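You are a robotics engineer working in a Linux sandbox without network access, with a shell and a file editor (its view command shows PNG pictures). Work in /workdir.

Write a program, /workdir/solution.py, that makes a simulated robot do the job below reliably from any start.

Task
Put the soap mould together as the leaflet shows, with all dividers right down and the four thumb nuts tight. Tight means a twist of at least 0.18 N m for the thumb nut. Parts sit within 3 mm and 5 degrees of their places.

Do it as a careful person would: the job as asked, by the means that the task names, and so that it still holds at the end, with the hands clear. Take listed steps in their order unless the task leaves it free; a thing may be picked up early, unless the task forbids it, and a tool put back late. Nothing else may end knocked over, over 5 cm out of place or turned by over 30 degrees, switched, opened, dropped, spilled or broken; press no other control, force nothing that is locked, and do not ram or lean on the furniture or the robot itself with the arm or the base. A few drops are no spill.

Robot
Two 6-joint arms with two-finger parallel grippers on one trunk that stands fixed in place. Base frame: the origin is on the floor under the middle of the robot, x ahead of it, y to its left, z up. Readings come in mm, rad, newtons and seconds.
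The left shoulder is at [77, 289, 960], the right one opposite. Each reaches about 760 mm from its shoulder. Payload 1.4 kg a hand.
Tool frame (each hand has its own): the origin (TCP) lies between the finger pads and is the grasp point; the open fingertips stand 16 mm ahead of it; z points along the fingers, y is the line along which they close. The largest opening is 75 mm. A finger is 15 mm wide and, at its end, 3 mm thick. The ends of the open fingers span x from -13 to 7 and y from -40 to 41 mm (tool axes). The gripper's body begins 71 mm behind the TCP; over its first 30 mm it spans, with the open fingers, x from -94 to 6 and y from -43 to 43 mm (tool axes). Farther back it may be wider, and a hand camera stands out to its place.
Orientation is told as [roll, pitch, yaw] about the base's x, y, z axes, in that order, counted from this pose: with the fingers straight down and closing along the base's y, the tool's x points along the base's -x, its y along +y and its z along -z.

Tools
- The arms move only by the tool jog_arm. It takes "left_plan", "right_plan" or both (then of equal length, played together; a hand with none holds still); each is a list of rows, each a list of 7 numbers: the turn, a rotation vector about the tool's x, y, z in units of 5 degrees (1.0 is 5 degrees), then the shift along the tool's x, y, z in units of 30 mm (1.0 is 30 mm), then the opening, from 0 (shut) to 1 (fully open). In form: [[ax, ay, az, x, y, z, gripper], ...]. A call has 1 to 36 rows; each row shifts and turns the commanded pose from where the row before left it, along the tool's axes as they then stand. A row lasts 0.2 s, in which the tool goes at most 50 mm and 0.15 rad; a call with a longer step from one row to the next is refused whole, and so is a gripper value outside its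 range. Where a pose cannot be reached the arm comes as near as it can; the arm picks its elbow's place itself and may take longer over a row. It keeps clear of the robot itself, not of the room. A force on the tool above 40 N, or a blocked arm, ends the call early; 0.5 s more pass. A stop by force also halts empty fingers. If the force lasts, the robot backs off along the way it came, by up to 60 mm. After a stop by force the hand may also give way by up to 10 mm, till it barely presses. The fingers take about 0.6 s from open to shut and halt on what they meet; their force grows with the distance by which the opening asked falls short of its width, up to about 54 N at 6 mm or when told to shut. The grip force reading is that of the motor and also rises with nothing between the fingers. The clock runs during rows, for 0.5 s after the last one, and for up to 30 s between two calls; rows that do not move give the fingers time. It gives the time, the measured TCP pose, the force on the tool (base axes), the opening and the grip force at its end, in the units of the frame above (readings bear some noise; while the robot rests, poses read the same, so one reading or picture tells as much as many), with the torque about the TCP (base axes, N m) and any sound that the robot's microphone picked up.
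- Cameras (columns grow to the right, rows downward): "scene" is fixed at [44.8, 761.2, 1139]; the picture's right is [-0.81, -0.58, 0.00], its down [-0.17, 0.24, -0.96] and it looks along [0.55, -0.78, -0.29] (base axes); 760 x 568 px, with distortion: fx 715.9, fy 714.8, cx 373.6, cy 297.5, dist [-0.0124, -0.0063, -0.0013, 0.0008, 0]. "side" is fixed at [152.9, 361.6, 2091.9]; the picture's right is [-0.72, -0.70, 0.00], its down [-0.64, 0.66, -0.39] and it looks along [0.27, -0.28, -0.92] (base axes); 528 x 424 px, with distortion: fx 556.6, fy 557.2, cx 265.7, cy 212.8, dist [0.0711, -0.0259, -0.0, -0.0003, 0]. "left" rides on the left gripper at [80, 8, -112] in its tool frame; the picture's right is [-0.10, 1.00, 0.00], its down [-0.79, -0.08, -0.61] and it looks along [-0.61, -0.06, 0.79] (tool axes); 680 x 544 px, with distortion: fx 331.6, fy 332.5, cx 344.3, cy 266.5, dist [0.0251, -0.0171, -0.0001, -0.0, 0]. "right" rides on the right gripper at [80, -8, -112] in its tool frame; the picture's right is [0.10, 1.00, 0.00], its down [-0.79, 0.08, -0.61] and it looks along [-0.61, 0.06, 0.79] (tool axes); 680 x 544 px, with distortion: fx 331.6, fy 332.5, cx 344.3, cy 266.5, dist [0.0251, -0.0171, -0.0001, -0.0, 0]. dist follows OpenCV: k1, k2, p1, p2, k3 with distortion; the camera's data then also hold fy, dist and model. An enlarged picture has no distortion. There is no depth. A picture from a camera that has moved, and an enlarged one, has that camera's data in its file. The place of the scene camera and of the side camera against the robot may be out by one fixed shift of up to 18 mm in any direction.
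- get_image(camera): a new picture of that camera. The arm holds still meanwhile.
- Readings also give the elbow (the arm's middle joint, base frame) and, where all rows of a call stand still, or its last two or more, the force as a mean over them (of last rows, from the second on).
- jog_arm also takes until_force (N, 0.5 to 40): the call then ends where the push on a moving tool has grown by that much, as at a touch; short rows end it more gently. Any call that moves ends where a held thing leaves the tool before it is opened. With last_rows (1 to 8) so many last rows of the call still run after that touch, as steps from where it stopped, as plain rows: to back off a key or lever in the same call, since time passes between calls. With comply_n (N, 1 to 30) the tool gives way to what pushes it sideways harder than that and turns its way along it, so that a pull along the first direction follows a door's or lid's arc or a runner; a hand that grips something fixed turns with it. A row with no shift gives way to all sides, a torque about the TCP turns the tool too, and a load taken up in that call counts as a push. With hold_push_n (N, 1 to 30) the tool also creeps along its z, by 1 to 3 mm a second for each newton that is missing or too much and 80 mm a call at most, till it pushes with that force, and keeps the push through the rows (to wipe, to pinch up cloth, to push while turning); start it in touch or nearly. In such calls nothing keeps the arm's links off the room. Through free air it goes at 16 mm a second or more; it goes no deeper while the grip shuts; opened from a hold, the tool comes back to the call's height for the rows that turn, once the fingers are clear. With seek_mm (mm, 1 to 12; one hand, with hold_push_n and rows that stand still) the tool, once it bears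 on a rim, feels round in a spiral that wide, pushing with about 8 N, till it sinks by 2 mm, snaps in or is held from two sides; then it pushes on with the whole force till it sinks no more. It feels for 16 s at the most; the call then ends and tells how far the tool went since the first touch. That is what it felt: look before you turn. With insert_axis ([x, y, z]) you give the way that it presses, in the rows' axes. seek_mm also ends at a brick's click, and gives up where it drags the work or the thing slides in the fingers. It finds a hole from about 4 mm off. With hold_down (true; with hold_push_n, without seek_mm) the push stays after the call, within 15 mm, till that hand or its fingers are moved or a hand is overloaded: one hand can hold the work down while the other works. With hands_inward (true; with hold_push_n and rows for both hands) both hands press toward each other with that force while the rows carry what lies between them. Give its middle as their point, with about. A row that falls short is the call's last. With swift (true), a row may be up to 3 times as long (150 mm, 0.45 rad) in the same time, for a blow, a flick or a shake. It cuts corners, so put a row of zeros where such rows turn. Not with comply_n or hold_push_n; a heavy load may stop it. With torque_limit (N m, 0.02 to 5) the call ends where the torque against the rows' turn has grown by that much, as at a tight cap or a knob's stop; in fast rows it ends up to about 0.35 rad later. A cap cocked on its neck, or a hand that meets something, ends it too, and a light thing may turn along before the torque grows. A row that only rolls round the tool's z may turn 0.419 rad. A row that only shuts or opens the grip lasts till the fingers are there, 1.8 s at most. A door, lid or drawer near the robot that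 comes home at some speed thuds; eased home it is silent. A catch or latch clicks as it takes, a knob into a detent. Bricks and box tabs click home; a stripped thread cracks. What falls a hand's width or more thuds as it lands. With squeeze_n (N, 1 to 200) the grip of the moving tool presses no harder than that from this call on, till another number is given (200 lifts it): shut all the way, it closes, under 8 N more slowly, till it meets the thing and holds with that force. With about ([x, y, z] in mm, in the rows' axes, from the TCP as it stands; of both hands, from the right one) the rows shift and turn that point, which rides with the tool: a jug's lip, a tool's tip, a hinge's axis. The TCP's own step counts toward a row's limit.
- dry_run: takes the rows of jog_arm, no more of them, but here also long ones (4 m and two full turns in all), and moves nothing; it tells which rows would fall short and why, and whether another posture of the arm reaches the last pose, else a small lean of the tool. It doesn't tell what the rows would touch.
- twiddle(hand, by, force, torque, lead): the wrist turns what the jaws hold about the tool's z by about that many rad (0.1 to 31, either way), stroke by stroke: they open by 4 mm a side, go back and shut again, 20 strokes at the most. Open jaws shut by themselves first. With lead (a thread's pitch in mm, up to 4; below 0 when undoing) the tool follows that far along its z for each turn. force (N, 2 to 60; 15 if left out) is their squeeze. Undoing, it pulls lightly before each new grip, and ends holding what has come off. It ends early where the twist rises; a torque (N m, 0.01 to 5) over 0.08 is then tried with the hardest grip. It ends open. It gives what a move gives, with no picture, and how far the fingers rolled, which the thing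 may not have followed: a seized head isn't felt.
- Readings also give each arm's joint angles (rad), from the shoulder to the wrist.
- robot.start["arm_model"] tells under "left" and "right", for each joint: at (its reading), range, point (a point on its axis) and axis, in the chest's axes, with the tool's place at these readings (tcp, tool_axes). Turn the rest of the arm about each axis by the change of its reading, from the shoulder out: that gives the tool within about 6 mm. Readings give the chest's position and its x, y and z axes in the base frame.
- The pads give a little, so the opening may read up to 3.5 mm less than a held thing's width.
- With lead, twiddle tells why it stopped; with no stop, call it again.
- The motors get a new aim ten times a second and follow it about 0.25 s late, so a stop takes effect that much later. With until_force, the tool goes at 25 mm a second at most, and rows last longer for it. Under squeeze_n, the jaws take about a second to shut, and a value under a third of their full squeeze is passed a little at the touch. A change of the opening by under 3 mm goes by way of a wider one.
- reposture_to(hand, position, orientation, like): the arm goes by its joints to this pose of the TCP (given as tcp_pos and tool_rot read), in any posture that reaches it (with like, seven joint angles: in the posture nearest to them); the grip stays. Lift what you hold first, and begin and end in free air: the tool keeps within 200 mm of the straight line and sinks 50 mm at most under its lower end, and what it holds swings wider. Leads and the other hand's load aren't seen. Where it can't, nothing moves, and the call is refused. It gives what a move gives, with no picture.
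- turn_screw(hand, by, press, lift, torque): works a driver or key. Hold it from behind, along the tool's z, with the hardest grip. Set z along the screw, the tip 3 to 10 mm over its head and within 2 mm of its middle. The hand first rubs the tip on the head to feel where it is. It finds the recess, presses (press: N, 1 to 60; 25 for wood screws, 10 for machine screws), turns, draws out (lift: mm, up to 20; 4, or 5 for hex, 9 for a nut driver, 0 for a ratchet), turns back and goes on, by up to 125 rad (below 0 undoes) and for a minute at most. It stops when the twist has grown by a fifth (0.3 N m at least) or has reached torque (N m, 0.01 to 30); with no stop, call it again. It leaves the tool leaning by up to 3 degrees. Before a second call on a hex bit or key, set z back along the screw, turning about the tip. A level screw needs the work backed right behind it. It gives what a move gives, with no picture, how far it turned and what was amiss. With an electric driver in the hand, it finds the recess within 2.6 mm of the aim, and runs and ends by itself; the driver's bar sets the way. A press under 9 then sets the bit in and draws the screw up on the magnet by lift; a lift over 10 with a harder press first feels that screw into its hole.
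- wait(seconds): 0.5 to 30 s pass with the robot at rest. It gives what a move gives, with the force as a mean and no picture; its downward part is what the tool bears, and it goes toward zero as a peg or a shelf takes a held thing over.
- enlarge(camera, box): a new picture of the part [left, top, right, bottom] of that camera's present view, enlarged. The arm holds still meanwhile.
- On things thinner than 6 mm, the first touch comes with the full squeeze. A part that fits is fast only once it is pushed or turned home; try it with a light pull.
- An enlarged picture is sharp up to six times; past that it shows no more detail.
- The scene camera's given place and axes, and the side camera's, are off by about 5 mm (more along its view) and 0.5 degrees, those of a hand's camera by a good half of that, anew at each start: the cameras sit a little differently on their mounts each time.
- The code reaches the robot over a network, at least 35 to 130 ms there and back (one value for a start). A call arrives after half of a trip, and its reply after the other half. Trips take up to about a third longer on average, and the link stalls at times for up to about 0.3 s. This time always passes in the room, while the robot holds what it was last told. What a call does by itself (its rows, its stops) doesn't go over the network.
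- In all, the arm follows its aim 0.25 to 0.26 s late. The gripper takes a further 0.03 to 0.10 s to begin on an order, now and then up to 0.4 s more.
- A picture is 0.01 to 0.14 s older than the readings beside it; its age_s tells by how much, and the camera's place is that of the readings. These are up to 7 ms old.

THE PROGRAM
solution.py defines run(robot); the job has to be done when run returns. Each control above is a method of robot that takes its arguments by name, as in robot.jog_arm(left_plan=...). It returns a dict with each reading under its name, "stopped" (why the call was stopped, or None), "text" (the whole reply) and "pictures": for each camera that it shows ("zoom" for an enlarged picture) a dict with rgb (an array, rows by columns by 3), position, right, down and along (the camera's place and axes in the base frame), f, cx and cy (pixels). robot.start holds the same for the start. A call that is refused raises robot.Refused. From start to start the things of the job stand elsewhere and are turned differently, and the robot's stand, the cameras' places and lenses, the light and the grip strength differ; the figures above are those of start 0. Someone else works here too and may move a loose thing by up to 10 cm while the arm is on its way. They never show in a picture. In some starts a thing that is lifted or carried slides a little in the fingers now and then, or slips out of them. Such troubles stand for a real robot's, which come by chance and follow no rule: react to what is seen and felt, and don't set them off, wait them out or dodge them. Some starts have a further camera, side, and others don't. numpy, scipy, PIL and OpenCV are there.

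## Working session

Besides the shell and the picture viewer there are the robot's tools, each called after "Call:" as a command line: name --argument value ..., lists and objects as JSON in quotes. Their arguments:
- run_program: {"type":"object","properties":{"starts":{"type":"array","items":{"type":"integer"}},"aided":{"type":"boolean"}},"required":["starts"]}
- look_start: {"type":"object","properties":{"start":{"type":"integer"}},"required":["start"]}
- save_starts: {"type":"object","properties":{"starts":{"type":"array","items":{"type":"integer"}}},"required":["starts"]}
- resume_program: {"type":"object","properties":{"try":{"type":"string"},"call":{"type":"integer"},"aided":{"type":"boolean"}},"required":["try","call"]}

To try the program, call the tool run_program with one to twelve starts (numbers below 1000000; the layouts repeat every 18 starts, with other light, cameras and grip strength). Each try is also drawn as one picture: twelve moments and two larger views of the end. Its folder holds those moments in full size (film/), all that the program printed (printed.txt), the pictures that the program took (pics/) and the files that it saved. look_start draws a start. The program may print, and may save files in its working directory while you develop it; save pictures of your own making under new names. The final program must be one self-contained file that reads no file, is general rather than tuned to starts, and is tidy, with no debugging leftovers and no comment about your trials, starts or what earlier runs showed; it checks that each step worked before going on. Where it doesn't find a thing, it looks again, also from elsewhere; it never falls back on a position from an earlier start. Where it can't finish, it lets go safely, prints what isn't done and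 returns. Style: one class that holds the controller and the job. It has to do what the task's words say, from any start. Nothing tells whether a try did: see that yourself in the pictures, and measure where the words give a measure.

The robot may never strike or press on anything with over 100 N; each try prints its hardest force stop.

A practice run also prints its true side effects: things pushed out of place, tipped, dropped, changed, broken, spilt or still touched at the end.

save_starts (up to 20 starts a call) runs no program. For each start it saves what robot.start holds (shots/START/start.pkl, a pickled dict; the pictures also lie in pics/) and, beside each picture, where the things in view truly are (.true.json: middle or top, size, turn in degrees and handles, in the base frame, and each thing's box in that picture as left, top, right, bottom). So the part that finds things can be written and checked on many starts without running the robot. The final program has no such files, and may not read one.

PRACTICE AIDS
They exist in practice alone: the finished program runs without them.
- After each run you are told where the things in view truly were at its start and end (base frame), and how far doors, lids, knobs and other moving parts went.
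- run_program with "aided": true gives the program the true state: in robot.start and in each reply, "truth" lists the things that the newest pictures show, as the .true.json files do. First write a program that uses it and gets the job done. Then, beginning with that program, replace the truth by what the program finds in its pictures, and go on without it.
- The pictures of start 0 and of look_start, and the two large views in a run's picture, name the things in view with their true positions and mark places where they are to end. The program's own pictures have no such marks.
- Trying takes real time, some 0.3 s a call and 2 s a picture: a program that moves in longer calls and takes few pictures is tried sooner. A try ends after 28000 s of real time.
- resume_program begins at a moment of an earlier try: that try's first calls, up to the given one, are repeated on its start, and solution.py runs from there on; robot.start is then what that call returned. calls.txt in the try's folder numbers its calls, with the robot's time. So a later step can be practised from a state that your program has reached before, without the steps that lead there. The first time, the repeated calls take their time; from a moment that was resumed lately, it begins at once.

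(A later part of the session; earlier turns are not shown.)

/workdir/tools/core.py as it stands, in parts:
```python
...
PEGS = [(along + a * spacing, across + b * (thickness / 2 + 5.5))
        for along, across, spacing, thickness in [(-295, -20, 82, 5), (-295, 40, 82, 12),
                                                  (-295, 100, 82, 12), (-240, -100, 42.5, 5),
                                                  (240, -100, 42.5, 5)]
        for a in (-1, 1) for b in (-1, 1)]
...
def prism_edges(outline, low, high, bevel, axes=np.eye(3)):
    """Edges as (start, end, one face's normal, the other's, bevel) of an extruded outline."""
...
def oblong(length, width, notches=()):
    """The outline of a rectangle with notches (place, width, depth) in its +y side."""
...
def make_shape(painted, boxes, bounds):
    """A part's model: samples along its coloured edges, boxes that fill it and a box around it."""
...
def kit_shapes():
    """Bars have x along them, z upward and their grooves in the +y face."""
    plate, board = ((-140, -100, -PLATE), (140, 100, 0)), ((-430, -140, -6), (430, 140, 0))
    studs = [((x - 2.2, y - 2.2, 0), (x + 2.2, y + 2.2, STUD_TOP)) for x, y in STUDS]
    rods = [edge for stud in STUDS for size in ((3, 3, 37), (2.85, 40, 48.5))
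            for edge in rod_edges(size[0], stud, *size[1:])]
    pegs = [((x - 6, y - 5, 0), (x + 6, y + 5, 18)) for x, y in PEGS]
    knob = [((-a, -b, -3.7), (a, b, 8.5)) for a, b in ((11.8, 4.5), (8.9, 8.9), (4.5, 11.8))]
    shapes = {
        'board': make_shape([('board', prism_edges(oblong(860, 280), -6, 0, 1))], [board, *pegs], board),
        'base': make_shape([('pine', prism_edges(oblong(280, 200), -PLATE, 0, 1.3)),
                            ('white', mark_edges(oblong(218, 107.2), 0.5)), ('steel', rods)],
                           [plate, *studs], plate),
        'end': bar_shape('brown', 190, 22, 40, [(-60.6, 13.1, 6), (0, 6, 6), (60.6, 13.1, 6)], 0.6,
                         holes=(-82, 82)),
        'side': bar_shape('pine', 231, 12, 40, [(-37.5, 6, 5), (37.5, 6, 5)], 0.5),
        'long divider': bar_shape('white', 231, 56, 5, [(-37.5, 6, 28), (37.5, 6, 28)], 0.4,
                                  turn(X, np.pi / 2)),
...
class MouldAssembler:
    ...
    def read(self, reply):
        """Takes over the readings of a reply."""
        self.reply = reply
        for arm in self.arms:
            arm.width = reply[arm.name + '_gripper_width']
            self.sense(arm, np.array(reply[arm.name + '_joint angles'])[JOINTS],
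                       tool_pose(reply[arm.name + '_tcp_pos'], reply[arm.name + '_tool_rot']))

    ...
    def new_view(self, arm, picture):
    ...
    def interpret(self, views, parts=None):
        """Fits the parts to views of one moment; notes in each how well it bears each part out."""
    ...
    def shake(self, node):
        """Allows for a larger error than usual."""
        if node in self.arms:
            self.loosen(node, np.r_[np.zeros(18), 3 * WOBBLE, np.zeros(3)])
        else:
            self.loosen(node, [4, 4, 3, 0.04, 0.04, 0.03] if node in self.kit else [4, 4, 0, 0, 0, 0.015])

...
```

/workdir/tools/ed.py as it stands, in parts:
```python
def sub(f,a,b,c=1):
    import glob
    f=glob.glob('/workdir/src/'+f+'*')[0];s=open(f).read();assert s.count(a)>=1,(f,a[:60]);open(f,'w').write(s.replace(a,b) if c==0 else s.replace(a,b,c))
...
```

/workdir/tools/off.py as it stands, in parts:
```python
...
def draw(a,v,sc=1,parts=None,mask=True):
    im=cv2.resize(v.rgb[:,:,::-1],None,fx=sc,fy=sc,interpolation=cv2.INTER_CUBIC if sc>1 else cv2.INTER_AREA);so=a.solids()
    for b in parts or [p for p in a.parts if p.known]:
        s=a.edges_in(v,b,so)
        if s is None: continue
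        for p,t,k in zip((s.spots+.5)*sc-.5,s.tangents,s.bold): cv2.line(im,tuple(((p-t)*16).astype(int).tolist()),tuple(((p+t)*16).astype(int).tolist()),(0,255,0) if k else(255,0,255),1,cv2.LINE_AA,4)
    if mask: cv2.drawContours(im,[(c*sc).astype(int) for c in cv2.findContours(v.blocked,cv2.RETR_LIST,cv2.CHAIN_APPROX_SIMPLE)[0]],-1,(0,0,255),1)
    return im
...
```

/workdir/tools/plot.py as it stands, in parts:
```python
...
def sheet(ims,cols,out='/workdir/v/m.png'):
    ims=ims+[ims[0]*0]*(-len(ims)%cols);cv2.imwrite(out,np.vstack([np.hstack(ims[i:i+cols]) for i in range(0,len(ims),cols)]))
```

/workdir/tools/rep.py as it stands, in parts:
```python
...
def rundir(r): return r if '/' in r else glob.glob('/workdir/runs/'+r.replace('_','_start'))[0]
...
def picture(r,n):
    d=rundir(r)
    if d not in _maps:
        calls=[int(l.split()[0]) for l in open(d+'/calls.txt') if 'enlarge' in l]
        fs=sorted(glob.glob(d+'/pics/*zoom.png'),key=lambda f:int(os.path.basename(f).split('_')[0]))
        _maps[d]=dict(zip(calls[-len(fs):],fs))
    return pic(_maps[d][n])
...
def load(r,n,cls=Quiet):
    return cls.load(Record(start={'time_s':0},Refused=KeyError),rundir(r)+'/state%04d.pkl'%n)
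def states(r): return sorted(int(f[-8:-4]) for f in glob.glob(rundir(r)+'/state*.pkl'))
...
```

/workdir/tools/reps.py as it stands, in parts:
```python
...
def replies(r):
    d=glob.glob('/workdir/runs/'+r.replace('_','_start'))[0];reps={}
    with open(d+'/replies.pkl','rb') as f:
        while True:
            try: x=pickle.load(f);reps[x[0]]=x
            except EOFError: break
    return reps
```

```bash
cd /workdir && cat src/86_fitting.py src/87_nuts.py src/90_job.py
```

```text
    # ------------------------------------------------------------------------ fitting a part

    def watch(self, arm, point):
        """Posts a free hand so that its camera sees a point past the working hand."""
        cloud = self.obstacles(arm)
        cloud = np.vstack([cloud, cloud[cloud[:, 2] > BOARD + 80] - 45 * Z])
        for away, lean, azimuth in itertools.product((150, 190, 240, 300), (0.6, 0.8, 1.0), (0.8, 1.05, 1.3)):
            pose = frame(point, turn(Z, -arm.side * azimuth) @ turn(Y, -lean) @ DOWN) @ frame(-away * Z)
            if self.strain(arm, pose) < 1 and self.clearance(pose, 0, cloud) > 20:
                arm.opening = 0
                self.travel(arm, pose)
                return [arm]
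        return []

    def feet(self, part, pose):
        """The two ends of a part's lower edge."""
        length, _, height = part.shape.size
        return carry(pose, [(way * (length / 2 - 3), 0, -height / 2) for way in (1, -1)])

    def target(self, part):
        """Where a part has to go, given where the parts that guide it truly stand on the base."""
        guides = [other for other in self.kit if other.done and other.name == GUIDES.get(part.name)]
        feet = self.feet(part, part.place)
        for guide in guides:
            near = np.linalg.norm(feet - guide.place[:3, 3], axis=1).argmin()
            feet[near] = carry(guide.T @ inverse(guide.place), feet[near])
        along = feet[0] - feet[1]
        return self.pose(self.base) @ frame([*feet.mean(0)[:2], part.place[2, 3]],
                                            turn(Z, np.arctan2(along[1], along[0])))

    def offsets(self, part):
        """How far each foot is from its place: along the part, across it and upward."""
        target = self.target(part)
        return (self.feet(part, self.pose(part)) - self.feet(part, target)) @ target[:3, :3]

    def poised(self, part, step, aside=np.zeros(3)):
        """The hand's pose at a stage of the held part's way in, a little aside as given."""
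        length, _, height = part.shape.size
        rotation = turn(Z, (aside[1] - aside[2]) / length) @ turn(Y, (step.lifts[1] - step.lifts[0]) / length)
        sole = frame((step.along + aside[0], aside[1:].mean(), step.lifts.mean() - height / 2), rotation)
        return self.target(part) @ sole @ frame(height / 2 * Z) @ inverse(part.T)

    def lower(self, arm, step, speeds, aside=np.zeros(3), **options):
        """Takes the held part to a stage; gives its offsets by the readings."""
        part = arm.holding
        self.follow({arm: self.descent(arm, self.poised(part, step, aside), *speeds)}, **options)
        self.note('lowered', step.lifts, aside, self.offsets(part).round(1).tolist())
        self.check_hold(arm)
        return self.offsets(part)

    def mould(self):
        """The base and all that is on it, after allowing for a shift by a touch."""
        parts = [part for part in self.kit if part.known and part.parent is self.base]
        self.loosen(self.base, [0.3, 0.3, 0, 0, 0, 0.002])
        for part in parts:
            self.loosen(part, np.multiply([0.1, 0.1, 0.02, 0.001, 0, 0.0005], part.name != 'nut'))
        return [self.base, *parts]

    def examine(self, part, eyes):
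        """Looks at a part and the mould with the given hands; tells how well the part is borne out."""
        reach = part.shape.corners * (5 if part.name == 'nut' else 1.2)
        bounds = np.vstack([carry(pose, reach) for pose in (self.pose(part), self.target(part))])
        if part.name != 'nut':
            bounds = np.vstack([bounds, carry(self.pose(self.base), self.base.shape.corners)])
        views = [self.photograph(eye, bounds) for eye in eyes]
        self.interpret(views, [*{part: 0, **dict.fromkeys(self.mould())}])
        self.note('seen', self.offsets(part).round(1).tolist(), step_between(inverse(part.parent.take.hold) if part.parent in self.arms else part.place, part.T))
        self.check_mould([view.seen for view in views])
        return max(view.seen[part][0] for view in views)

    def inspect(self, arm, eyes, slide=0.6, swivel=0.02):
        """Gives the held part's offsets, allowing for a slide and a swivel in the fingers."""
        part = arm.holding
        self.check_hold(arm)
        self.in_hand(arm, part.T, slide, swivel)
        if self.examine(part, eyes) < 0.45:
            arm.take.direct = False
            raise Setback('the %s has turned in the fingers' % part.name)
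        return self.offsets(part)

    def check_mould(self, seen):
        marks = np.array([mark for each in seen for part, mark in each.items()
                          if self.base in (part, part.parent)])
        if marks[:, 0] @ marks[:, 1] < 0.4 * marks[:, 1].sum():
            self.base.known = False
            raise Setback('the base is not where it was')

    @staticmethod
    def chance_at(step, errors):
        """How likely a part passes a stage with these errors."""
        return 0.5 - 0.5 * np.tanh((np.linalg.norm(errors * step.matters, axis=-1) - 1.3) / 0.7)

    def best_aside(self, step, weights):
        """Where to aim, given how likely each of the pictures' possible errors is by now."""
        mean = -weights @ BIASES / weights.sum()
        asides = np.where(step.matters > 0, np.vstack([mean, -BIASES[:150]]), mean)
        return asides[(self.chance_at(step, asides[:, None] + BIASES) @ weights).argmax()]

    def sound(self, arm, gate):
        """Takes the distance of a nut that has caught, which its camera can't tell, from its height."""
        nut, pose = arm.holding, self.pose(arm.holding)
        sight = unit(pose[:3, 3] - self.pose(arm.camera)[:3, 3])
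        excess = self.offsets(nut)[:, 2].mean() - gate
        excess -= np.clip(excess, -1.2, 0)
        nut.T = inverse(arm.T) @ shifted(pose, np.clip(excess / max(-sight[2], 0.3), -3, 4) * sight)
        return self.offsets(nut)

    def feel_way(self, arm, eyes):
        """Lowers the held part stage by stage; where it catches, lifts it and tries a little aside."""
        part, weights = arm.holding, np.ones(len(BIASES))
        for back, step in zip(STAGES[part.name], STAGES[part.name][1:]):
            entering, enough = step.lifts < step.gate, step.gate - (1.7 if part.name == 'nut' else 3)
            for attempt in itertools.count():
                aside = self.best_aside(step, weights)
                if attempt:
                    self.lower(arm, back, (3, 3), aside + attempt / 3 * step.along * X)
                offsets = self.lower(arm, step, (1.7, 1.3), aside + attempt / 3 * step.along * X)
                if offsets[entering, 2].max() > enough - 1.2:
                    self.press(arm, 3.5)
                    offsets = self.offsets(part)
                    self.note('pressed', offsets.round(1).tolist())
                if attempt or offsets[entering, 2].max() > enough - 1.2:
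                    offsets = self.inspect(arm, eyes)
                entered = offsets[entering, 2].max() < enough and abs(offsets[:, :2]).max() < 4.5
                if part.name == 'nut' and not entered:
                    offsets = self.sound(arm, step.gate)
                chances = self.chance_at(step, BIASES + [offsets[0, 0], *offsets[:, 1]])
                weights *= 0.1 + (chances if entered else 1 - chances)
                if entered:
                    break
                self.save('caught')
                if attempt == 6:
                    raise Setback('the %s does not go in' % part.name)

    def engage(self, arm, place, goal):
        """Brings the held part over its place and into its guides; gives the hands that watch."""
        part, first = arm.holding, STAGES[arm.holding.name][0]
        turned = inverse(goal) @ self.pose(self.base) @ place
        self.attach(part, arm, turned)
        part.place, arm.take.hold = place, inverse(turned) @ arm.take.hold
        self.travel(arm, shifted(self.poised(part, first), 19 * Z))
        focus = self.target(part)[:3, 3] + (first.gate + 10) * Z
        eyes = [arm] + (self.watch(self.other(arm), focus) if part.name != 'nut' else [])
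        self.inspect(arm, eyes, 4, 0.07)
        self.lower(arm, first, (4, 1.2), learn=0.8)
        self.inspect(arm, eyes, 0.6, 0.01)
        self.feel_way(arm, eyes)
        return eyes

    def seat(self, arm, eyes):
        """Presses the held bar right down, lets go of it and checks how it sits."""
        part = arm.holding
        outward = self.pose(self.base)[:3, :3] @ (unit(part.place[:3, 3] * [1, 1, 0]) + X * (part.name != 'end'))
        if self.lower(arm, stage(0, (16, 16)), (5, 4))[:, 2].max() > 23:
            raise Setback('the %s sticks' % part.name)
        for depth in (-5, -12):
            offsets = self.lower(arm, stage(0, (depth, depth)), (6, 2),
                                 force=1.2 * outward * (part.name != 'short divider'))
            if offsets[:, 2].max() < 1.8 or self.inspect(arm, eyes)[:, 2].max() < 1.8:
                break
        self.attach(part, self.base)
        self.withdraw(arm, arm.take.width + 14)
        self.loosen(part, [0.7, 0.7, 0.7, 0.01, 0.007, 0.007])
        part.done = any(self.examine(part, some) > 0.5 and self.sits(part) for some in ([arm], eyes))
        if not part.done:
            raise Setback('the %s does not sit right' % part.name)
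        self.impose(part, self.base, part.place, [0.6, 0.6, 0.2, 0.008, 0.002, 0.005])

    def sits(self, part):
        """Whether a bar is right down between its guides, which leave it no room to be off."""
        offsets, step = self.offsets(part), step_between(part.place, part.T)
        return offsets[:, 2].max() < 2 and abs(offsets).max() < 3.5 and np.linalg.norm(step[3:]) < 0.1

    # ------------------------------------------------------------------------ the nuts

    def stroke_angles(self, arm, seat, tools):
        """For holds of a nut on its seat: the turns about the stud, and which of them a stroke spans."""
        outward = seat[:3, 3] - arm.links[0]
        middle = np.arctan2(outward[1], outward[0]) - heading(seat) - np.arctan2(-tools[:, 1, 0], -tools[:, 0, 0])
        angles = middle[:, None] + np.linspace(2.1, -2.1, 43)
        turns = np.tile(np.eye(4), (*angles.shape, 1, 1))
        turns[..., :3, :3] = Rotation.from_rotvec(angles.reshape(-1, 1) * Z).as_matrix().reshape(*angles.shape, 3, 3)
        poses = seat @ turns @ tools[:, None]
        free = self.strain(arm, poses, shifted(poses, 12 * Z)) < 1.1
        free[:, 21] &= self.reach(arm, poses[:, 21], 45) < 1.1
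        return angles, np.c_[np.cumprod(free[:, 21::-1], 1)[:, :0:-1], np.cumprod(free[:, 21:], 1)] > 0

    def screwing_costs(self, arm, place, tools):
        seat = self.pose(self.base) @ place
        angles, spanned = self.stroke_angles(arm, seat, tools)
        costs = np.where(spanned.sum(1) > 14, 30 / (spanned.sum(1) + 1), np.inf)
        return costs, np.array([seat @ frame(rotation=turn(Z, angle)) for angle in angles[:, 21]])

    @staticmethod
    def lift_of(nut):
        return nut.T[2, 3] - nut.place[2, 3]

    def swing(self, arm, nut, hold, start, end, speed, sinking=0.0, **options):
        """Works the fingers, then turns the hand about a nut from one angle to another."""
        seat = self.pose(self.base) @ nut.place @ frame(self.lift_of(nut) * Z)
        count = abs(end - start) / speed
        shares = np.interp(np.linspace(0, count + 2, int(count) + 4)[1:], [0, 1.5, count + 0.5, count + 2],
                           [0, 0.5, max(count - 0.5, 0.5), max(count, 1)]) / max(count, 1)
        poses = [seat @ frame(-share * sinking * Z, turn(Z, start + share * (end - start))) @ hold
                 for share in shares]
        self.follow({arm: [self.joints(arm, pose) for pose in poses]}, pause=True, **options)

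    def look_at_nut(self, arm, nut):
        """Measures how high a nut is on its stud."""
        seat = self.pose(self.base) @ nut.place
        self.put(nut, self.base, shifted(seat, self.lift_of(nut) * Z), [0.3, 0.3, 2, 0.02, 0.02, 0.001])
        self.loosen(self.base, [1.5, 1.5, 0, 0, 0, 0.008])
        seen = self.look(arm, carry(seat, corners((-60, -60, -40), (60, 60, 45))), self.mould()).seen
        self.note('nut', self.lift_of(nut), seen[nut], self.pose(self.base)[:2, 3], heading(self.pose(self.base)))
        if seen[nut][0] < 0.4 or self.lift_of(nut) > 7.5:
            nut.known, nut.place = False, None
            raise Setback('the nut is not on its stud')

    def tighten(self, arm, nut, hold, angle):
        """Turns a seated nut on with a firm grip; tells whether it came to resist enough.

        The same turn with open fingers first tells how much of the torque read is friction.
        """
        readings = []
        for step in range(-3, 10):
            arm.opening = NUT_OPENING * (step < 0)
            self.swing(arm, nut, hold, angle - 0.06 * step, angle - 0.06 * (step + 1), 0.06, squeeze_n=200)
            readings.append(self.reply[arm.name + '_wrist_torque'][2])
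            twist = np.mean(readings[-3:]) - np.clip(np.mean(readings[:3]), 0.08, 0.2)
            self.note('tighten', readings[-1], round(twist, 2), arm.width, round(heading(self.relative(arm, self.base) @ inverse(hold)), 3), (1000 * (arm.aim - arm.q)).round())
            if twist > TIGHT or step > 2 and twist < 0.08:
                break
        self.grip(arm, 0)
        self.grip(arm, NUT_OPENING)
        return twist > TIGHT - 0.03

    def screw(self, arm, nut):
        """Runs a nut down its stud with a grip so light that it slips at the seat, then tightens it."""
        holds, seat = HOLDS['nut'], self.pose(self.base) @ nut.place
        endings = self.endings(nut, nut.place)[arm]
        if endings.min() == np.inf:
            raise Setback('the stud is out of reach')
        hold = holds.tools[endings.argmin()]
        angles, spanned = self.stroke_angles(arm, seat, hold[None])
        first, last = angles[spanned][[0, -1]]
        middle, sinking = np.clip(angles[0, 21], last + 0.65, first - 0.3), (first - last) / (2 * np.pi)
        angle = middle + wrapped(heading(inverse(seat) @ arm.T @ inverse(hold)) - middle)
        squeeze = 8
        for _ in range(8):
            before = self.lift_of(nut)
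            for _ in range(int(np.clip(before / sinking + 1.4, 1, 6))):
                arm.opening = NUT_OPENING
                self.swing(arm, nut, hold, angle, first, 0.38, swift=True)
                arm.opening, angle, sunk = 0, last, np.clip(self.lift_of(nut), 0, sinking)
                self.swing(arm, nut, hold, first, last, 0.36, sunk, swift=True, squeeze_n=squeeze,
                           force=-1.5 * (before > 5) * Z)
                self.note('stroke', arm.width, self.reply[arm.name + '_wrist_torque'][2], (self.relative(arm, self.base) @ inverse(hold))[:3, 3] - nut.T[:3, 3])
                nut.T = shifted(nut.T, -sunk * Z)
            arm.opening, angle = NUT_OPENING, middle + 0.3
            self.swing(arm, nut, hold, last, angle, 0.3, swift=True)
            self.regain(arm)
            self.look_at_nut(arm, nut)
            stalled = self.lift_of(nut) > before - 0.25
            if self.lift_of(nut) < (3.2 if stalled else 0.2):
                nut.done = self.tighten(arm, nut, hold, middle)
                angle = middle + wrapped(heading(inverse(seat) @ arm.T @ inverse(hold)) - middle)
                if nut.done:
                    break
            squeeze = 14 if stalled else 8
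        self.withdraw(arm, NUT_OPENING)
        if not nut.done:
            raise Setback('a nut does not get tight')

    def return_to_nut(self, nut):
        """Brings a hand down around a nut that is on its stud already; gives that hand."""
        endings = self.endings(nut, nut.place)
        arm = min(self.arms, key=lambda arm: endings[arm].min())
        hold = HOLDS['nut'].tools[endings[arm].argmin()]
        turned = inverse(self.pose(self.base)) @ self.screwing_costs(arm, nut.place, hold[None])[1][0]
        self.park(self.other(arm))
        arm.opening = NUT_OPENING + 6
        self.travel(arm, shifted(self.pose(self.base) @ turned, 40 * Z) @ hold)
        self.look_at_nut(arm, nut)
        self.line(arm, shifted(self.pose(self.base) @ turned, self.lift_of(nut) * Z) @ hold, 8)
        return arm

    # ------------------------------------------------------------------------ the job

    def install(self, arm, place, goal):
        part = arm.holding
        watchers = self.engage(arm, place, goal)
        if part.name != 'nut':
            return self.seat(arm, watchers)
        self.park(self.other(arm))
        self.attach(part, self.base)
        arm.holding = None
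        self.grip(arm, NUT_OPENING)
        self.save('onstud')
        endings = self.endings(part, place)
        if endings[arm].min() < endings[self.other(arm)].min() + 0.8:
            self.screw(arm, part)
        else:
            self.withdraw(arm, NUT_OPENING)

    def deliver(self, arm, place):
        """Brings the held part to its place, or to where it can be taken with a better hold."""
        part, take = arm.holding, arm.take
        take.hold = inverse(part.T)
        cost, goal = self.placing_costs(arm, part, place, take.hold[None])
        if take.direct and cost[0] < np.inf:
            return self.install(arm, place, goal[0])
        self.park(self.other(arm))
        part.place, endings = None, self.endings(part, place)
        stop = self.stopover(take, self.spots(part), endings)
        if stop:
            return self.set_down(arm, *stop[1:])
        meeting = self.meeting(take, endings)
        if meeting:
            return self.hand_over(arm, *meeting[1:])
        self.put_back(arm)

    def put_back(self, arm):
        """Lays the held part on a free spot, or where it came from, and lets go."""
        part, cloud = arm.holding, self.obstacles(arm, other_arm=False)
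        self.park(self.other(arm))
        spots, hold = self.spots(part), inverse(part.T)
        if arm.take.origin is not None:
            spots = np.vstack([spots, arm.take.origin[None]])
        for index in cheapest(self.reach(arm, spots @ hold, 30), 60):
            opening = self.opening_for(spots[index] @ hold, arm.width, cloud)
            if opening:
                return self.set_down(arm, spots[index], opening)
        raise Setback('there is no room for the %s' % part.name)

    def next_place(self):
        """The kind of part that the leaflet asks for next and its place, or None."""
        for kind, places in PLACES.items():
            free = [place for place in places if not any(part.done and part.place is place for part in self.kit)]
            if free:
                return kind, min(free, key=lambda place: carry(self.pose(self.base), place[:3, 3]) @ [-0.1, 1, 0])
        return None

    def search(self, kind):
        """Looks again, each time from other outlooks, for whatever is missing or in doubt."""
        for part in self.kit:
            if part.doubted and not part.done:
                part.known = part.doubted = False
        self.survey(SEARCHES[self.searches % len(SEARCHES)], kind == 'nut')
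        self.searches += 1
        self.show()

    def advance(self):
        """Does the next thing that the job asks for; tells whether there was one."""
        if self.next_place() is None:
            return False
        kind, place = self.next_place()
        parts = [part for part in self.kit if part.name == kind and part.known and not part.done]
        missing = [part for part in self.kit if not part.done and (part.doubted or not part.known)
                   and (part.name != 'nut' or kind == 'nut')]
        holder = next((arm for arm in self.arms if arm.holding), None)
        started = [part for part in parts if kind == 'nut' and part.place is not None]
        if holder and self.base.known and holder.holding.name == kind:
            self.deliver(holder, place)
        elif holder:
            self.put_back(holder)
        elif not (self.base.known and self.board.known and parts) or missing and self.searches < 1 + (kind == 'end'):
            if self.searches > 5:
                raise Setback('the %s cannot be found' % (kind if self.board.known else 'base'))
            self.search(kind)
        elif self.base_astray():
            self.draw_base()
        elif started:
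            self.screw(self.return_to_nut(started[0]), started[0])
        else:
            take = self.plan(parts, place)
            if take is None:
                for part in parts:
                    part.doubted, self.searches = True, 0
                raise Setback('the %s cannot be reached' % kind)
            self.note('plan', kind, take.arm, take.direct, round(take.cost, 1), take.roll, (take.hold @ [0, 0, 8, 1])[:3], np.arcsin(take.hold[0, 2]))
            self.pick(take)
            self.searches = 0
        return True

    def recover(self):
        """Gets the hands free of the work after a setback, and notes what they have lost."""
        self.drop_views()
        for arm in self.arms:
            part = arm.holding
            if part and abs(arm.width - arm.take.width) > 3:
                self.restart(part, self.pose(part))
                part.known, part.place, arm.holding = False, None, None
            if not arm.holding and arm.opening == 0 and arm.width > 2:
                self.grip(arm, min(arm.width + 12, OPENING))
            if arm.T[2, 3] < BOARD + 120:
                self.rise(arm, min(60, BOARD + 130 - arm.T[2, 3]))

    def run(self):
        setbacks = 0
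        while setbacks < PATIENCE:
            try:
                if not self.advance():
                    break
                self.save('step')
            except (Setback, self.robot.Refused) as setback:
                print('Setback:', setback)
                self.note('SETBACK', setback)
                setbacks += 1
                with contextlib.suppress(Setback, self.robot.Refused):
                    self.recover()
                self.save('setback')
        self.finish()

    def finish(self):
        """Lets go of everything, takes the hands away and tells what isn't done."""
        for arm in self.arms:
            with contextlib.suppress(Setback, self.robot.Refused):
                if arm.holding:
                    self.put_back(arm)
        with contextlib.suppress(Setback, self.robot.Refused):
            self.recover()
            self.park(*self.arms)
        undone = [part.name for part in self.kit if not part.done]
        print('Not in place: ' + ', '.join(undone) if undone else 'The mould is assembled and its nuts are tight.')


def run(robot):
    MouldAssembler(robot).run()
```

```bash
cd /workdir && cat build.py dev/common.py dev/full.py tools/ed.py tools/rep.py; cat tools/t9.py; ls tools dev bak runs | head -150
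```

```text
import glob,sys,py_compile
s=''.join(open(f).read() for f in sorted(glob.glob('/workdir/src/*.py')))
open('/workdir/tools/core.py','w').write(s)
if len(sys.argv)>1: s+='\n'+open('/workdir/dev/common.py').read()+'\n'+open(sys.argv[1]).read()
open('/workdir/solution.py','w').write(s);compile(s,'solution.py','exec')
import pickle, os, time, traceback, sys
np.set_printoptions(suppress=True, linewidth=220, precision=2, legacy='1.25')
class Tap:
    """counts calls"""
    def __init__(s, robot, n=0): s.r=robot; s.n=n; s.start=robot.start; s.Refused=robot.Refused; s.log=[]
    def __getattr__(s, k):
        f=getattr(s.r,k)
        def g(**a):
            r=f(**a); s.n+=1; pickle.dump((s.n,k,a,{x:y for x,y in r.items() if x!='pictures'}),REPLIES);REPLIES.flush(); s.t=r.get('time_s',getattr(s,'t',0))
            if 'leant' in r['text'] or 'sound' in r['text'] or 'heard' in r['text']:
                for l in r['text'].split('\n'):
                    if 'leant' in l or 'sound' in l or 'heard' in l: L('   !!',s.n,l[:200])
            return r
        return g
FOLLOWS=[];REPLIES=open('replies.pkl','wb') if os.path.exists('calls.txt') or 'runs' in os.getcwd() else None
LOG=open('log.txt','w')
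def L(*a): print(*a,file=LOG,flush=True)
def overlay(a,v,sc=1):
    im=v.rgb[:,:,::-1].copy();so=a.solids()
    for b in [p for p in a.parts if p.known]:
        s=a.edges_in(v,b,so)
        if s is None: continue
        for p,t,k in zip(s.spots,s.tangents,s.bold): cv2.line(im,tuple(((p-t)*16).astype(int).tolist()),tuple(((p+t)*16).astype(int).tolist()),(0,255,0) if k else(255,0,255),1,cv2.LINE_AA,4)
    return im
class Dev(MouldAssembler):
    def note(self, what, *a):
        n=self.robot.n;t=self.reply['time_s']
        if what=='look':
            arm,v,how=a;cv2.imwrite('o%04d_%s.jpg'%(n,arm.name[0]),overlay(self,v),[1,88])
            L(n,t,'look',arm.name,' '.join('%s %.2f/%d'%(p.name[:2],*s) for p,s in v.seen.items() if s[1]>12 and (s[0]<.75 or p.parent in self.arms or p is self.base)),*(['SHAKEN']+[x.name for x in how[0]] if how[0] else []),*(['SLID',how[2]] if how[1] else []))
        elif what=='follow':
            arm,path,start,learn=a;last=path[-1]-path[len(path)//2]
            FOLLOWS.append(dict(n=n,side=arm.side,path=np.array(path),start=start,q=arm.q,aim=arm.aim,lag=arm.lag.copy(),learn=learn,hold=arm.holding and arm.holding.name))
            try: d=chain(arm.side,path[-1])[0][:3,3]-chain(arm.side,arm.q)[0][:3,3]
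            except: d=0
            L(n,t,'  go',arm.name[0],len(path),np.round((path[-1]-arm.q)*1e3).astype(int),np.round(last*1e3).astype(int),d.round(1))
        else: L(n,t,what,*[getattr(x,'name',x) if isinstance(x,Record) else x for x in a])
    def save(self, tag=''):
        d={k:v for k,v in vars(self).items() if k not in('robot','reply')}
        def enc(x):
            return x
        class P(pickle.Pickler):
            def persistent_id(s,o):
                if o is Record: return 'R'
                for k,sh in SHAPES.items():
                    if o is sh: return 'S'+k
        with open('state%04d.pkl'%self.robot.n,'wb') as f: P(f).dump(d)
        pickle.dump(FOLLOWS,open('follows.pkl','wb'));L(self.robot.n,'saved',tag)
    @classmethod
    def load(cls, robot, path):
        class U(pickle.Unpickler):
            def persistent_load(s,k): return Record if k=='R' else SHAPES[k[1:]]
        a=cls.__new__(cls);vars(a).update(U(open(path,'rb')).load());a.robot=Tap(robot,int(path[-8:-4]));a.reply=robot.start
        for p in a.kit:
            if p.place is not None: p.place=min(PLACES[p.name],key=lambda q:abs(q-p.place).sum())
        for p in a.parts: vars(p).setdefault('doubted',False)
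        vars(a).setdefault('searches',0);vars(a).setdefault('drawings',0)
        if 0: a.intended=min(sum(PLACES.values(),[]),key=lambda q:abs(q-a.intended).sum())
        if 'left_tcp_pos' in robot.start: a.read(robot.start)
        return a
    def show(self):
        for p in self.parts:
            T=self.pose(p);L('  ',p.name,p.known,T[:3,3].round(1),np.degrees(Rotation.from_matrix(T[:3,:3]).as_euler('xyz')).round(1),round(getattr(p,'evidence',0),1),'DONE'*bool(p.done))
def steps(a,until,limit=3):
    bad=0
    while bad<limit and not until(a):
        try:
            if not a.advance(): break
            a.save('step')
        except Setback as e:
            L('SETBACK',e);print('setback',a.robot.n,e);bad+=1;a.save('setback')
    a.show();print('calls',a.robot.n)
PATIENCE=8
class Capped(Dev):
    def advance(self):
        if self.reply['time_s']>1700: L('TIME CAP');return False
        return super().advance()
def run(robot):
    a=Capped(Tap(robot))
    try: a.run()
    except Exception:
        L(traceback.format_exc());print(traceback.format_exc()[-900:])
    a.show();print('calls',a.robot.n)
def sub(f,a,b,c=1):
    import glob
    f=glob.glob('/workdir/src/'+f+'*')[0];s=open(f).read();assert s.count(a)>=1,(f,a[:60]);open(f,'w').write(s.replace(a,b) if c==0 else s.replace(a,b,c))
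def between(f,a,b,new):
    import glob
    f=glob.glob('/workdir/src/'+f+'*')[0];s=open(f).read();i=s.index(a);j=s.index(b,i) if b else len(s);open(f,'w').write(s[:i]+new+s[j:])
# offline access to a dev run: states and pictures by call number
import sys,os;sys.path.insert(0,'/workdir/tools')
from off import *
import core
_src=open('/workdir/dev/common.py').read().replace("open('log.txt','w')","sys.stdout")
exec(_src)
def rundir(r): return r if '/' in r else glob.glob('/workdir/runs/'+r.replace('_','_start'))[0]
_maps={}
def picture(r,n):
    d=rundir(r)
    if d not in _maps:
        calls=[int(l.split()[0]) for l in open(d+'/calls.txt') if 'enlarge' in l]
        fs=sorted(glob.glob(d+'/pics/*zoom.png'),key=lambda f:int(os.path.basename(f).split('_')[0]))
        _maps[d]=dict(zip(calls[-len(fs):],fs))
    return pic(_maps[d][n])
class Quiet(Dev):
    def note(self,*a): pass
    def save(self,*a): pass
def load(r,n,cls=Quiet):
    return cls.load(Record(start={'time_s':0},Refused=KeyError),rundir(r)+'/state%04d.pkl'%n)
def states(r): return sorted(int(f[-8:-4]) for f in glob.glob(rundir(r)+'/state*.pkl'))
def reading_camera(p):
    return frame(p['position'],Rotation.from_matrix(np.array([p['right'],p['down'],p['along']]).T).as_matrix())
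def whose(a,p):
    return min(a.arms,key=lambda arm:np.linalg.norm(a.pose(arm.camera)[:3,3]-p['position']))
from t7 import *
MouldAssembler.note=lambda *a:None
def desc(take):
    T=take.hold;pad=T@[0,0,8,1]
    return '%s x%.0f z%.0f lean%.0f roll%.0f op%.0f c%.1f'%(take.arm.name[0],pad[0],abs(pad[2]),np.degrees(np.arcsin(T[0,2])),np.degrees(take.roll),take.opening,take.cost)
def ready(s):
    a=world(s);a.put(a.base,a.ground,a.base_ways()[0][-1],np.ones(6));return a
if __name__=='__main__':
  for s in map(int,sys.argv[1:]):
    a=ready(s);print('== layout',s,a.pose(a.base)[:2,3])
    for kind,places in PLACES.items():
        if kind=='nut' and not hasattr(a,'screwing_costs'): continue
        for place in places:
            t=time.time();out=[]
            for leg in range(4):
                parts=[p for p in a.kit if p.name==kind and not p.done];take=a.plan(parts,place)
                if take is None: out.append('NONE');p=parts[0];break
                out.append(desc(take));p=take.part
                if take.direct: break
                st=a.stopover(take,a.spots(p),a.endings(p,place))
                if st is None:
                    c,pose,t2=a.meeting(take,a.endings(p,place));t2.roll=0;t2.cost=c;out.append('HAND %s %s'%(pose[:3,3].round(),desc(t2)))
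                    if t2.direct: break
                    take=t2;st=a.stopover(take,a.spots(p),a.endings(p,place))
                a.put(p,a.ground,st[1],np.ones(6));out.append('@%s'%st[1][:3,3].round())
            a.put(p,a.base,a.pose(a.base)@place,np.ones(6));p.done=True
            print('  ',kind,(a.pose(a.base)@place)[:2,3].round(),' | '.join(out),'%.1fs'%(time.time()-t),flush=True)
bak:
src_020
src_021
src_1520
src_1545
src_1715
src_1735

dev:
common.py
e1.py
e2.py
e3.py
e4.py
e5.py
e6.py
full.py

runs:
002_start0
003_start0
004_start0
004_start14
004_start6
005_start14
006_start14
007_start14
008_start0
008_start4
009_start0
009_start1
009_start10
009_start11
009_start2
009_start3
009_start4
009_start5
009_start6
009_start7
009_start8
009_start9
010_start12
010_start13
010_start14
010_start15
010_start16
010_start17
011_start0
012_start0
013_start1
014_start1
015_start1
016_start1
017_start1
018_start0
018_start14
018_start2
019_start1
020_start1
020_start5
021_start18
021_start21
021_start24
021_start26
021_start27
021_start28
021_start29
021_start30
021_start31
021_start32
021_start33
021_start35

tools:
P0.json
all.sh
all2.sh
an6.py
base.py
calib.py
calsolve.py
core.py
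ctx.py
drift.py
ed.py
fing.py
geo5.py
geo6.py
kin.py
lag.py
mont.py
off.py
plan18.py
plot.py
rep.py
replay.py
reps.py
sumlog.py
t1.py
t10.py
t11.py
t12.py
t13.py
t14.py
t15.py
t16.py
t17.py
t18.py
t19.py
t2.py
t20.py
t21.py
t22.py
t23.py
t24.py
t25.py
t26.py
t3.py
t30.py
t31.py
t4.py
t5.py
t6.py
t7.py
t8.py
t9.py
vis0.py
wall.py
```

View /workdir/start0/pics/000_side.png

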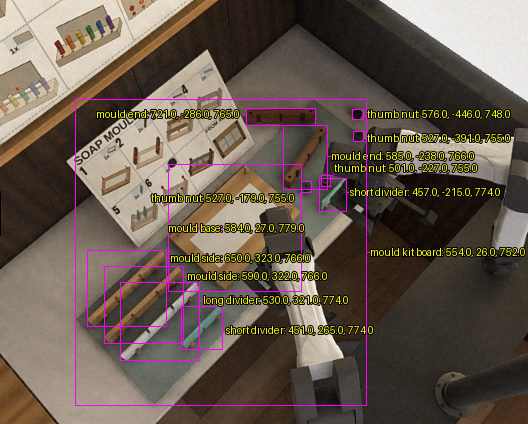

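```bash
cd /workdir/tools && cat reps.py t7.py t30.py t31.py | head -90; cat > t32.py <<'EOF'
from rep import *
from reps import replies
import collections
for d in sorted(glob.glob('/workdir/runs/021_start*')):
    r='021_'+d.split('start')[1];c=collections.Counter();mins=[]
    R=replies(r)
    for n,k,a,rp in (R.values() if isinstance(R,dict) else R):
        if k=='jog_arm':
            if 'out of reach' in rp['text']: c['swift' if a.get('swift') else 'plain']+=1
            if not a.get('swift'): mins.append(min(rp['left_joint angles'][3],rp['right_joint angles'][3]))
    print(r,dict(c),np.sort(mins)[:4])
EOF
python3 t32.py
```

```text
import glob,pickle
def replies(r):
    d=glob.glob('/workdir/runs/'+r.replace('_','_start'))[0];reps={}
    with open(d+'/replies.pkl','rb') as f:
        while True:
            try: x=pickle.load(f);reps[x[0]]=x
            except EOFError: break
    return reps
from off import *
def world(s):
    robot,S=survey(s);a=MouldAssembler(robot);tr=truth(s);left=list(a.parts)
    for k,T,tilt in tr:
        p=[p for p in left if p.name==k][0];left.remove(p);a.put(p,a.ground,T@frame(rotation=turn(X,np.radians(tilt)*(tilt>8))),np.ones(6));p.known=True
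    return a
if __name__=='__main__':
  for s in range(18):
    a=world(s);t=time.time();clouds={arm:a.obstacles(arm,[a.base],False) for arm in a.arms}
    for n,poses in enumerate(a.base_ways()):
        ways=[[a.stud_way(arm,st,poses,clouds[arm]) for st in STUDS] for arm in a.arms]
        pairs=[(l,r) for l,r in itertools.product(*ways) if l and r and min(x[1,3]-y[1,3] for x,y in zip(l.tools,r.tools))>150]
        if pairs: break
    cloud=np.vstack([carry(a.pose(p),p.shape.skin) for p in a.parts if p is not a.base])
    print(s,n,a.pose(a.base)[:2,3],poses[-1][:2,3],'%.0f'%np.degrees(wrapped(heading(poses[-1])-heading(a.pose(a.base)))),[(l.cost.round(2),r.cost.round(2)) for l,r in pairs],'gap %.0f'%min(box_distance(carry(inverse(p),cloud),np.array([[(-140,-100,-99),(140,100,99)]])) for p in poses),round(time.time()-t,1))
from rep import *
for r,n in (('021_26',352),('021_29',346),('021_31',375),('021_21',409),('021_32',407),('021_35',381)):
    ss=[x for x in states(r) if x<=n+1]
    a=load(r,ss[-1]);kind,place=a.next_place()
    print(r,ss[-1],'base',a.pose(a.base)[:2,3].round(),'board',a.pose(a.board)[:2,3].round(),'place',(a.pose(a.base)@place)[:3,3].round())
    parts=[p for p in a.kit if p.name==kind and not p.done]
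    for p in parts: print('   nut',p.known,a.pose(p)[:3,3].round(),a.pose(p)[:3,2].round(2))
    e=a.endings(parts[0],place);print('   endings',[np.isfinite(e[x]).sum() for x in a.arms])
    H=HOLDS['nut']
    for p in parts:
        print('   takes',[len(a.takes(x,p,REGRIP+H.costs/2,5)) for x in a.arms],'spots',a.spots(p)[:,:2,3].round().astype(int)[::12].tolist())
from rep import *
from reps import *
rows=[]
for s in (18,21,24,26,27,28,29,30,31,32,33,35):
    run='021_%d'%s;R=replies(run)
    for f in pickle.load(open(rundir(run)+'/follows.pkl','rb')):
        a=R[f['n']][2]
        if 'swift' in a or 'out of reach' in R[f['n']][3]['text'] or len(f['path'])<6: continue
        if not(f['learn']>0 or len(f['path'])>13 and not f['hold']): continue
        P=f['path'];tau=gravity_torques(*chain(f['side'],f['q']))
        back=P[-1]-P[len(P)//2];last=P[-1]-P[-3]
        rows.append(dict(s=s,side=f['side'],tau=tau,lag=f['aim']-f['q'],back=back,last=last,err=P[-1]-f['q'],learn=f['learn'],hold=f['hold'],q=f['q'],n=f['n'],used=f['lag']))
pickle.dump(rows,open('../v/lags.pkl','wb'))
import matplotlib;matplotlib.use('Agg')
import matplotlib.pyplot as plt
fig,ax=plt.subplots(2,3,figsize=(15,8.5))
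for j in range(6):
    g=[r for r in rows if abs(r['back'][j])>0.008 and r['back'][j]*r['last'][j]>0]
    x=[r['tau'][j] if j else r['q'][1] for r in g];y=[1e3*r['lag'][j] for r in g]
    ax.flat[j].scatter(x,y,c=[(r['s']-18)*2+(r['side']>0) for r in g],cmap='nipy_spectral',s=[22 if r['learn'] else 4 for r in g]);ax.flat[j].set_title('j%d'%(j+1));ax.flat[j].grid();ax.flat[j].set_ylim(*np.percentile(y,[.5,99.5])*1.2)
plt.tight_layout();plt.savefig('../v/m.png',dpi=95)
021_18 {} [0.65 0.67 0.7  0.71]
021_21 {} [0.64 0.67 0.7  0.72]
021_24 {'plain': 1} [0.72 0.76 0.8  0.83]
021_26 {} [0.8  0.82 0.83 0.85]
021_27 {} [0.7  0.72 0.73 0.75]
021_28 {} [0.97 1.03 1.04 1.04]
021_29 {} [0.5  0.73 0.75 0.77]
021_30 {'plain': 2} [0.72 0.73 0.73 0.73]
021_31 {'swift': 14} [0.52 0.55 0.55 0.62]
021_32 {'plain': 1} [0.69 0.76 0.78 0.8 ]
021_33 {} [0.57 0.59 0.62 0.62]
021_35 {} [0.74 0.81 0.82 0.82]
```

```bash
cd /workdir && ls runs/021_start32/o033* runs/021_start32/o032*; python3 tools/ctx.py 021_32 327 336 | cut -c1-220
```

```text
runs/021_start32/o0331_l.jpg
runs/021_start32/o0339_l.jpg
327 804 r 2 op37  -> [317 -30 830] w 36.7 g 0.1 F [-1 -1 -1] 
328 806 r 7 op37  -> [309 -36 875] w 36.7 g 0.1 F [ 1  0 -3] 
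      328 plan nut left True 1.3 0.0 [-1.52 1.27 5.93] 0.39
329 810 r 20 op37  -> [ 303 -330 1002] w 36.7 g 0.0 F [ 0  2 -3] 
330 817 l 30 op43  -> [ 365 -163  800] w 43.2 g 0.1 F [-5 11  1] 
      331 look left
      331 reconsider [0.84 0.82 0.65 0.32 0.55 0.28 0.39 0.33 0.57 0.37 0.39 0.37 0.53 0.36 0.11 0.46 0.53 0.44 0.2 ] [ 0 0 179 41 46 43 44 49 38 48 45 94 90 92 88 92 92 92 90]
332 821 l 10 op43  -> [ 371 -165  780] w 42.9 g 0.0 F [-12  18  11] 
333 822 l 2 op0 200 -> [ 361 -178  782] w 0.0 g 42.3 F [  5 -11   2] 
      333 gripped 0.0 [ 13.74 -8.42 -21.15 0.02 0.07 0.04]
334 823 l 2 op43  -> [ 368 -168  782] w 42.4 g 0.0 F [ 4 -3  2] 
335 825 l 7 op43  -> [ 354 -158  827] w 42.4 g 0.1 F [  7 -10  -1] 
      335 SETBACK the hand missed the nut
336 828 l 9 op43  -> [ 354 -158  880] w 42.4 g 0.0 F [ 1  2 -4] ls: cannot access 'runs/021_start32/o032*': No such file or directory
```

View /workdir/runs/021_start32/o0331_l.jpg

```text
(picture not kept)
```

```bash
cd /workdir/tools && cat > t32.py <<'EOF'
from reps import replies
for r in ('021_24','021_30','021_32'):
    for n,k,a,rp in replies(r).values():
        if 'out of reach' in rp['text']: print(r,n,k,[x for x in a],[len(v) for v in a.values() if isinstance(v,list)],rp['stopped'],[l[:200] for l in rp['text'].split('\n') if 'out of reach' in l],rp['left_joint angles'],rp['right_joint angles'])
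EOF
python3 t32.py; cat off.py | head -60
```

```text
021_24 295 jog_arm ['left_plan'] [26] None ["left hand out of reach, approached as far as the arm can: row 1 (row 1: the arm would meet the robot's body; short by 12.0 mm and 0.017 rad)"] [0.326, -0.813, 0.0, 2.693, 0.419, 1.541, 0.005] [-0.117, -0.11, 0.0, 1.829, 1.248, 1.55, -0.117]
021_30 80 jog_arm ['left_plan'] [36] stopped in row 21 (left hand): the arm was blocked (arm near the robot's body); the commanded pose is now the measured one ["left hand out of reach, approached as far as the arm can: row 21 (row 21: the arm would meet the robot's body; short by 13.0 mm and 0.0 rad)"] [-0.278, -0.738, 0.0, 2.208, 1.443, 1.553, -0.274] [0.511, 0.312, 0.0, 1.682, 0.96, 1.084, -0.351]
021_30 85 jog_arm ['left_plan'] [36] None ["left hand out of reach, approached as far as the arm can: row 20 (row 20: the arm would meet the robot's body; short by 8.0 mm and 0.0 rad)"] [-0.293, -0.794, 0.0, 2.241, 1.456, 1.55, -0.288] [0.517, 0.314, 0.0, 1.679, 0.963, 1.084, -0.339]
021_32 191 jog_arm ['right_plan'] [7] None ['right hand out of reach, approached as far as the arm can: row 3 (row 3: the arm would meet the other arm; short by 6.0 mm and 0.0 rad)'] [0.204, 0.037, 0.0, 1.974, 0.698, 0.843, -0.955] [0.82, 0.764, 0.0, 1.319, 0.813, 1.674, 0.763]
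# offline helpers
import sys;sys.path.insert(0,'/workdir/tools')
from core import *
import pickle,json,glob,time
np.set_printoptions(suppress=True,linewidth=200,precision=2)
KIND={'mould base':'base','mould end':'end','mould side':'side','long divider':'long divider','short divider':'short divider','thumb nut':'nut','mould kit board':'board'}
def truth(s):
    th={}
    for f in glob.glob(f'/workdir/shots/{s%18}/pics/*.true.json'):
        for t in json.load(open(f))['things']: th[(t['name'],tuple(t['centre']))]=t
    out=[]
    for k in sorted(th):
        t=th[k]
        if t['name'] not in KIND: continue
        kind=KIND[t['name']];p=np.array(t['centre']);p[2]={'base':761.5,'board':746}.get(kind,p[2])
        out.append((kind,frame(p,turn(Z,np.radians(t['yaw'])+np.pi*(kind in('end','side')))),t['tilt']))
    return sorted(out,key=lambda t:(t[0]!='board',t[0]!='base'))
def pic(f):
    j=json.load(open(f[:-4]+'.json'));j['rgb']=cv2.imread(f)[:,:,::-1].copy();return j
def survey(s):
    run=sorted(glob.glob(f'/workdir/runs/0[01][09]_start{s}'))[-1]
    L=pickle.load(open(run+'/log.pkl','rb'));fs=sorted(glob.glob(run+'/pics/*zoom.png'));out=[]
    for e in L:
        if e['kind']=='jog': last=e['r']
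        else: out.append((e['cam'],last,pic(fs.pop(0))))
    return Record(start=pickle.load(open(f'/workdir/shots/{s}/start.pkl','rb'))),out
def draw(a,v,sc=1,parts=None,mask=True):
    im=cv2.resize(v.rgb[:,:,::-1],None,fx=sc,fy=sc,interpolation=cv2.INTER_CUBIC if sc>1 else cv2.INTER_AREA);so=a.solids()
    for b in parts or [p for p in a.parts if p.known]:
        s=a.edges_in(v,b,so)
        if s is None: continue
        for p,t,k in zip((s.spots+.5)*sc-.5,s.tangents,s.bold): cv2.line(im,tuple(((p-t)*16).astype(int).tolist()),tuple(((p+t)*16).astype(int).tolist()),(0,255,0) if k else(255,0,255),1,cv2.LINE_AA,4)
    if mask: cv2.drawContours(im,[(c*sc).astype(int) for c in cv2.findContours(v.blocked,cv2.RETR_LIST,cv2.CHAIN_APPROX_SIMPLE)[0]],-1,(0,0,255),1)
    return im
def sheet(ims,cols,out):
    h=max(i.shape[0] for i in ims);w=max(i.shape[1] for i in ims);M=np.zeros((-(-len(ims)//cols)*h,cols*w,3),np.uint8)
    for k,i in enumerate(ims): r,c=divmod(k,cols);M[r*h:r*h+i.shape[0],c*w:c*w+i.shape[1]]=i
    cv2.imwrite(out,M)
```

```bash
cd /workdir/tools && cat >> rep.py <<'EOF'
from reps import replies
_R={}
def at(r,n,cls=Quiet):
    """the last saved state before call n, with the readings brought up to n"""
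    if r not in _R: _R[r]=replies(r)
    s=[x for x in states(r) if x<n][-1];a=load(r,s,cls)
    for k in range(s+1,n+1):
        if 'left_tcp_pos' in _R[r][k][3]: a.read(_R[r][k][3])
    return a
def view_at(a,r,n):
    p=picture(r,n);return a.new_view(a.left if _R[r][n][2]['camera']=='left' else a.right,p)
def confirms(r):
    """call numbers of the pictures from the hover before a pick"""
    out=[];armed=None
    for l in open(rundir(r)+'/log.txt'):
        w=l.split()
        if len(w)>3 and w[2]=='plan': armed=w[3] if w[3] in('end','side','nut') else w[3]+' '+w[4]
        if len(w)>3 and w[2]=='look' and armed: out.append((int(w[0]),armed));armed=None
        if 'SETBACK' in l: armed=None
    return out
EOF
python3 - <<'EOF'
from ed import *
sub('10',"""    shapes = {
        'board': make_shape([('board', prism_edges(oblong(860, 280), -6, 0, 1))], [board, *pegs], board),""",
"""    posts = [edge for peg in PEGS for edge in prism_edges(oblong(10, 10) + peg, 0, 18, 0.7)]
    shapes = {
        'board': make_shape([('board', prism_edges(oblong(860, 280), -6, 0, 1)), ('pine', posts)],
                            [board, *pegs], board),""")
sub('10',"pegs = [((x - 6, y - 5, 0), (x + 6, y + 5, 18)) for x, y in PEGS]","pegs = [((x - 5, y - 5, 0), (x + 5, y + 5, 18)) for x, y in PEGS]")
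EOF
cd .. && python3 build.py dev/full.py && cd tools && cat > t33.py <<'EOF'
from rep import *
ims=[]
for r in ('021_32','021_24'):
    c=confirms(r);print(c)
    for n,kind in [x for x in c if x[1]!='end'][:4:2]+[x for x in c if x[1]=='nut'][2:3]:
        a=at(r,n);v=view_at(a,r,n);a.shake(a.board);a.interpret([v]);print(n,kind,v.seen[a.board])
        ims.append(draw(a,v,1,[a.board],False))
sheet(ims,3,'../v/m.jpg')
EOF
python3 t33.py
```

```text
[(28, 'end'), (55, 'end'), (81, 'end'), (101, 'side'), (127, 'side'), (153, 'long divider'), (174, 'short divider'), (197, 'short divider'), (218, 'nut'), (269, 'nut'), (331, 'nut'), (352, 'nut'), (360, 'nut'), (422, 'nut')]
101 side (0.6366559418669483, 105)
153 long divider (0.6723201940296166, 256)
331 nut (0.5973543938167134, 72)
[(28, 'end'), (48, 'end'), (59, 'end'), (79, 'side'), (100, 'side'), (124, 'long divider'), (146, 'short divider'), (167, 'short divider'), (188, 'nut'), (240, 'nut'), (290, 'nut'), (342, 'nut')]
79 side (0.556048478529654, 172)
124 long divider (0.6701433723738884, 287)
290 nut (0.731323391062248, 98)
```

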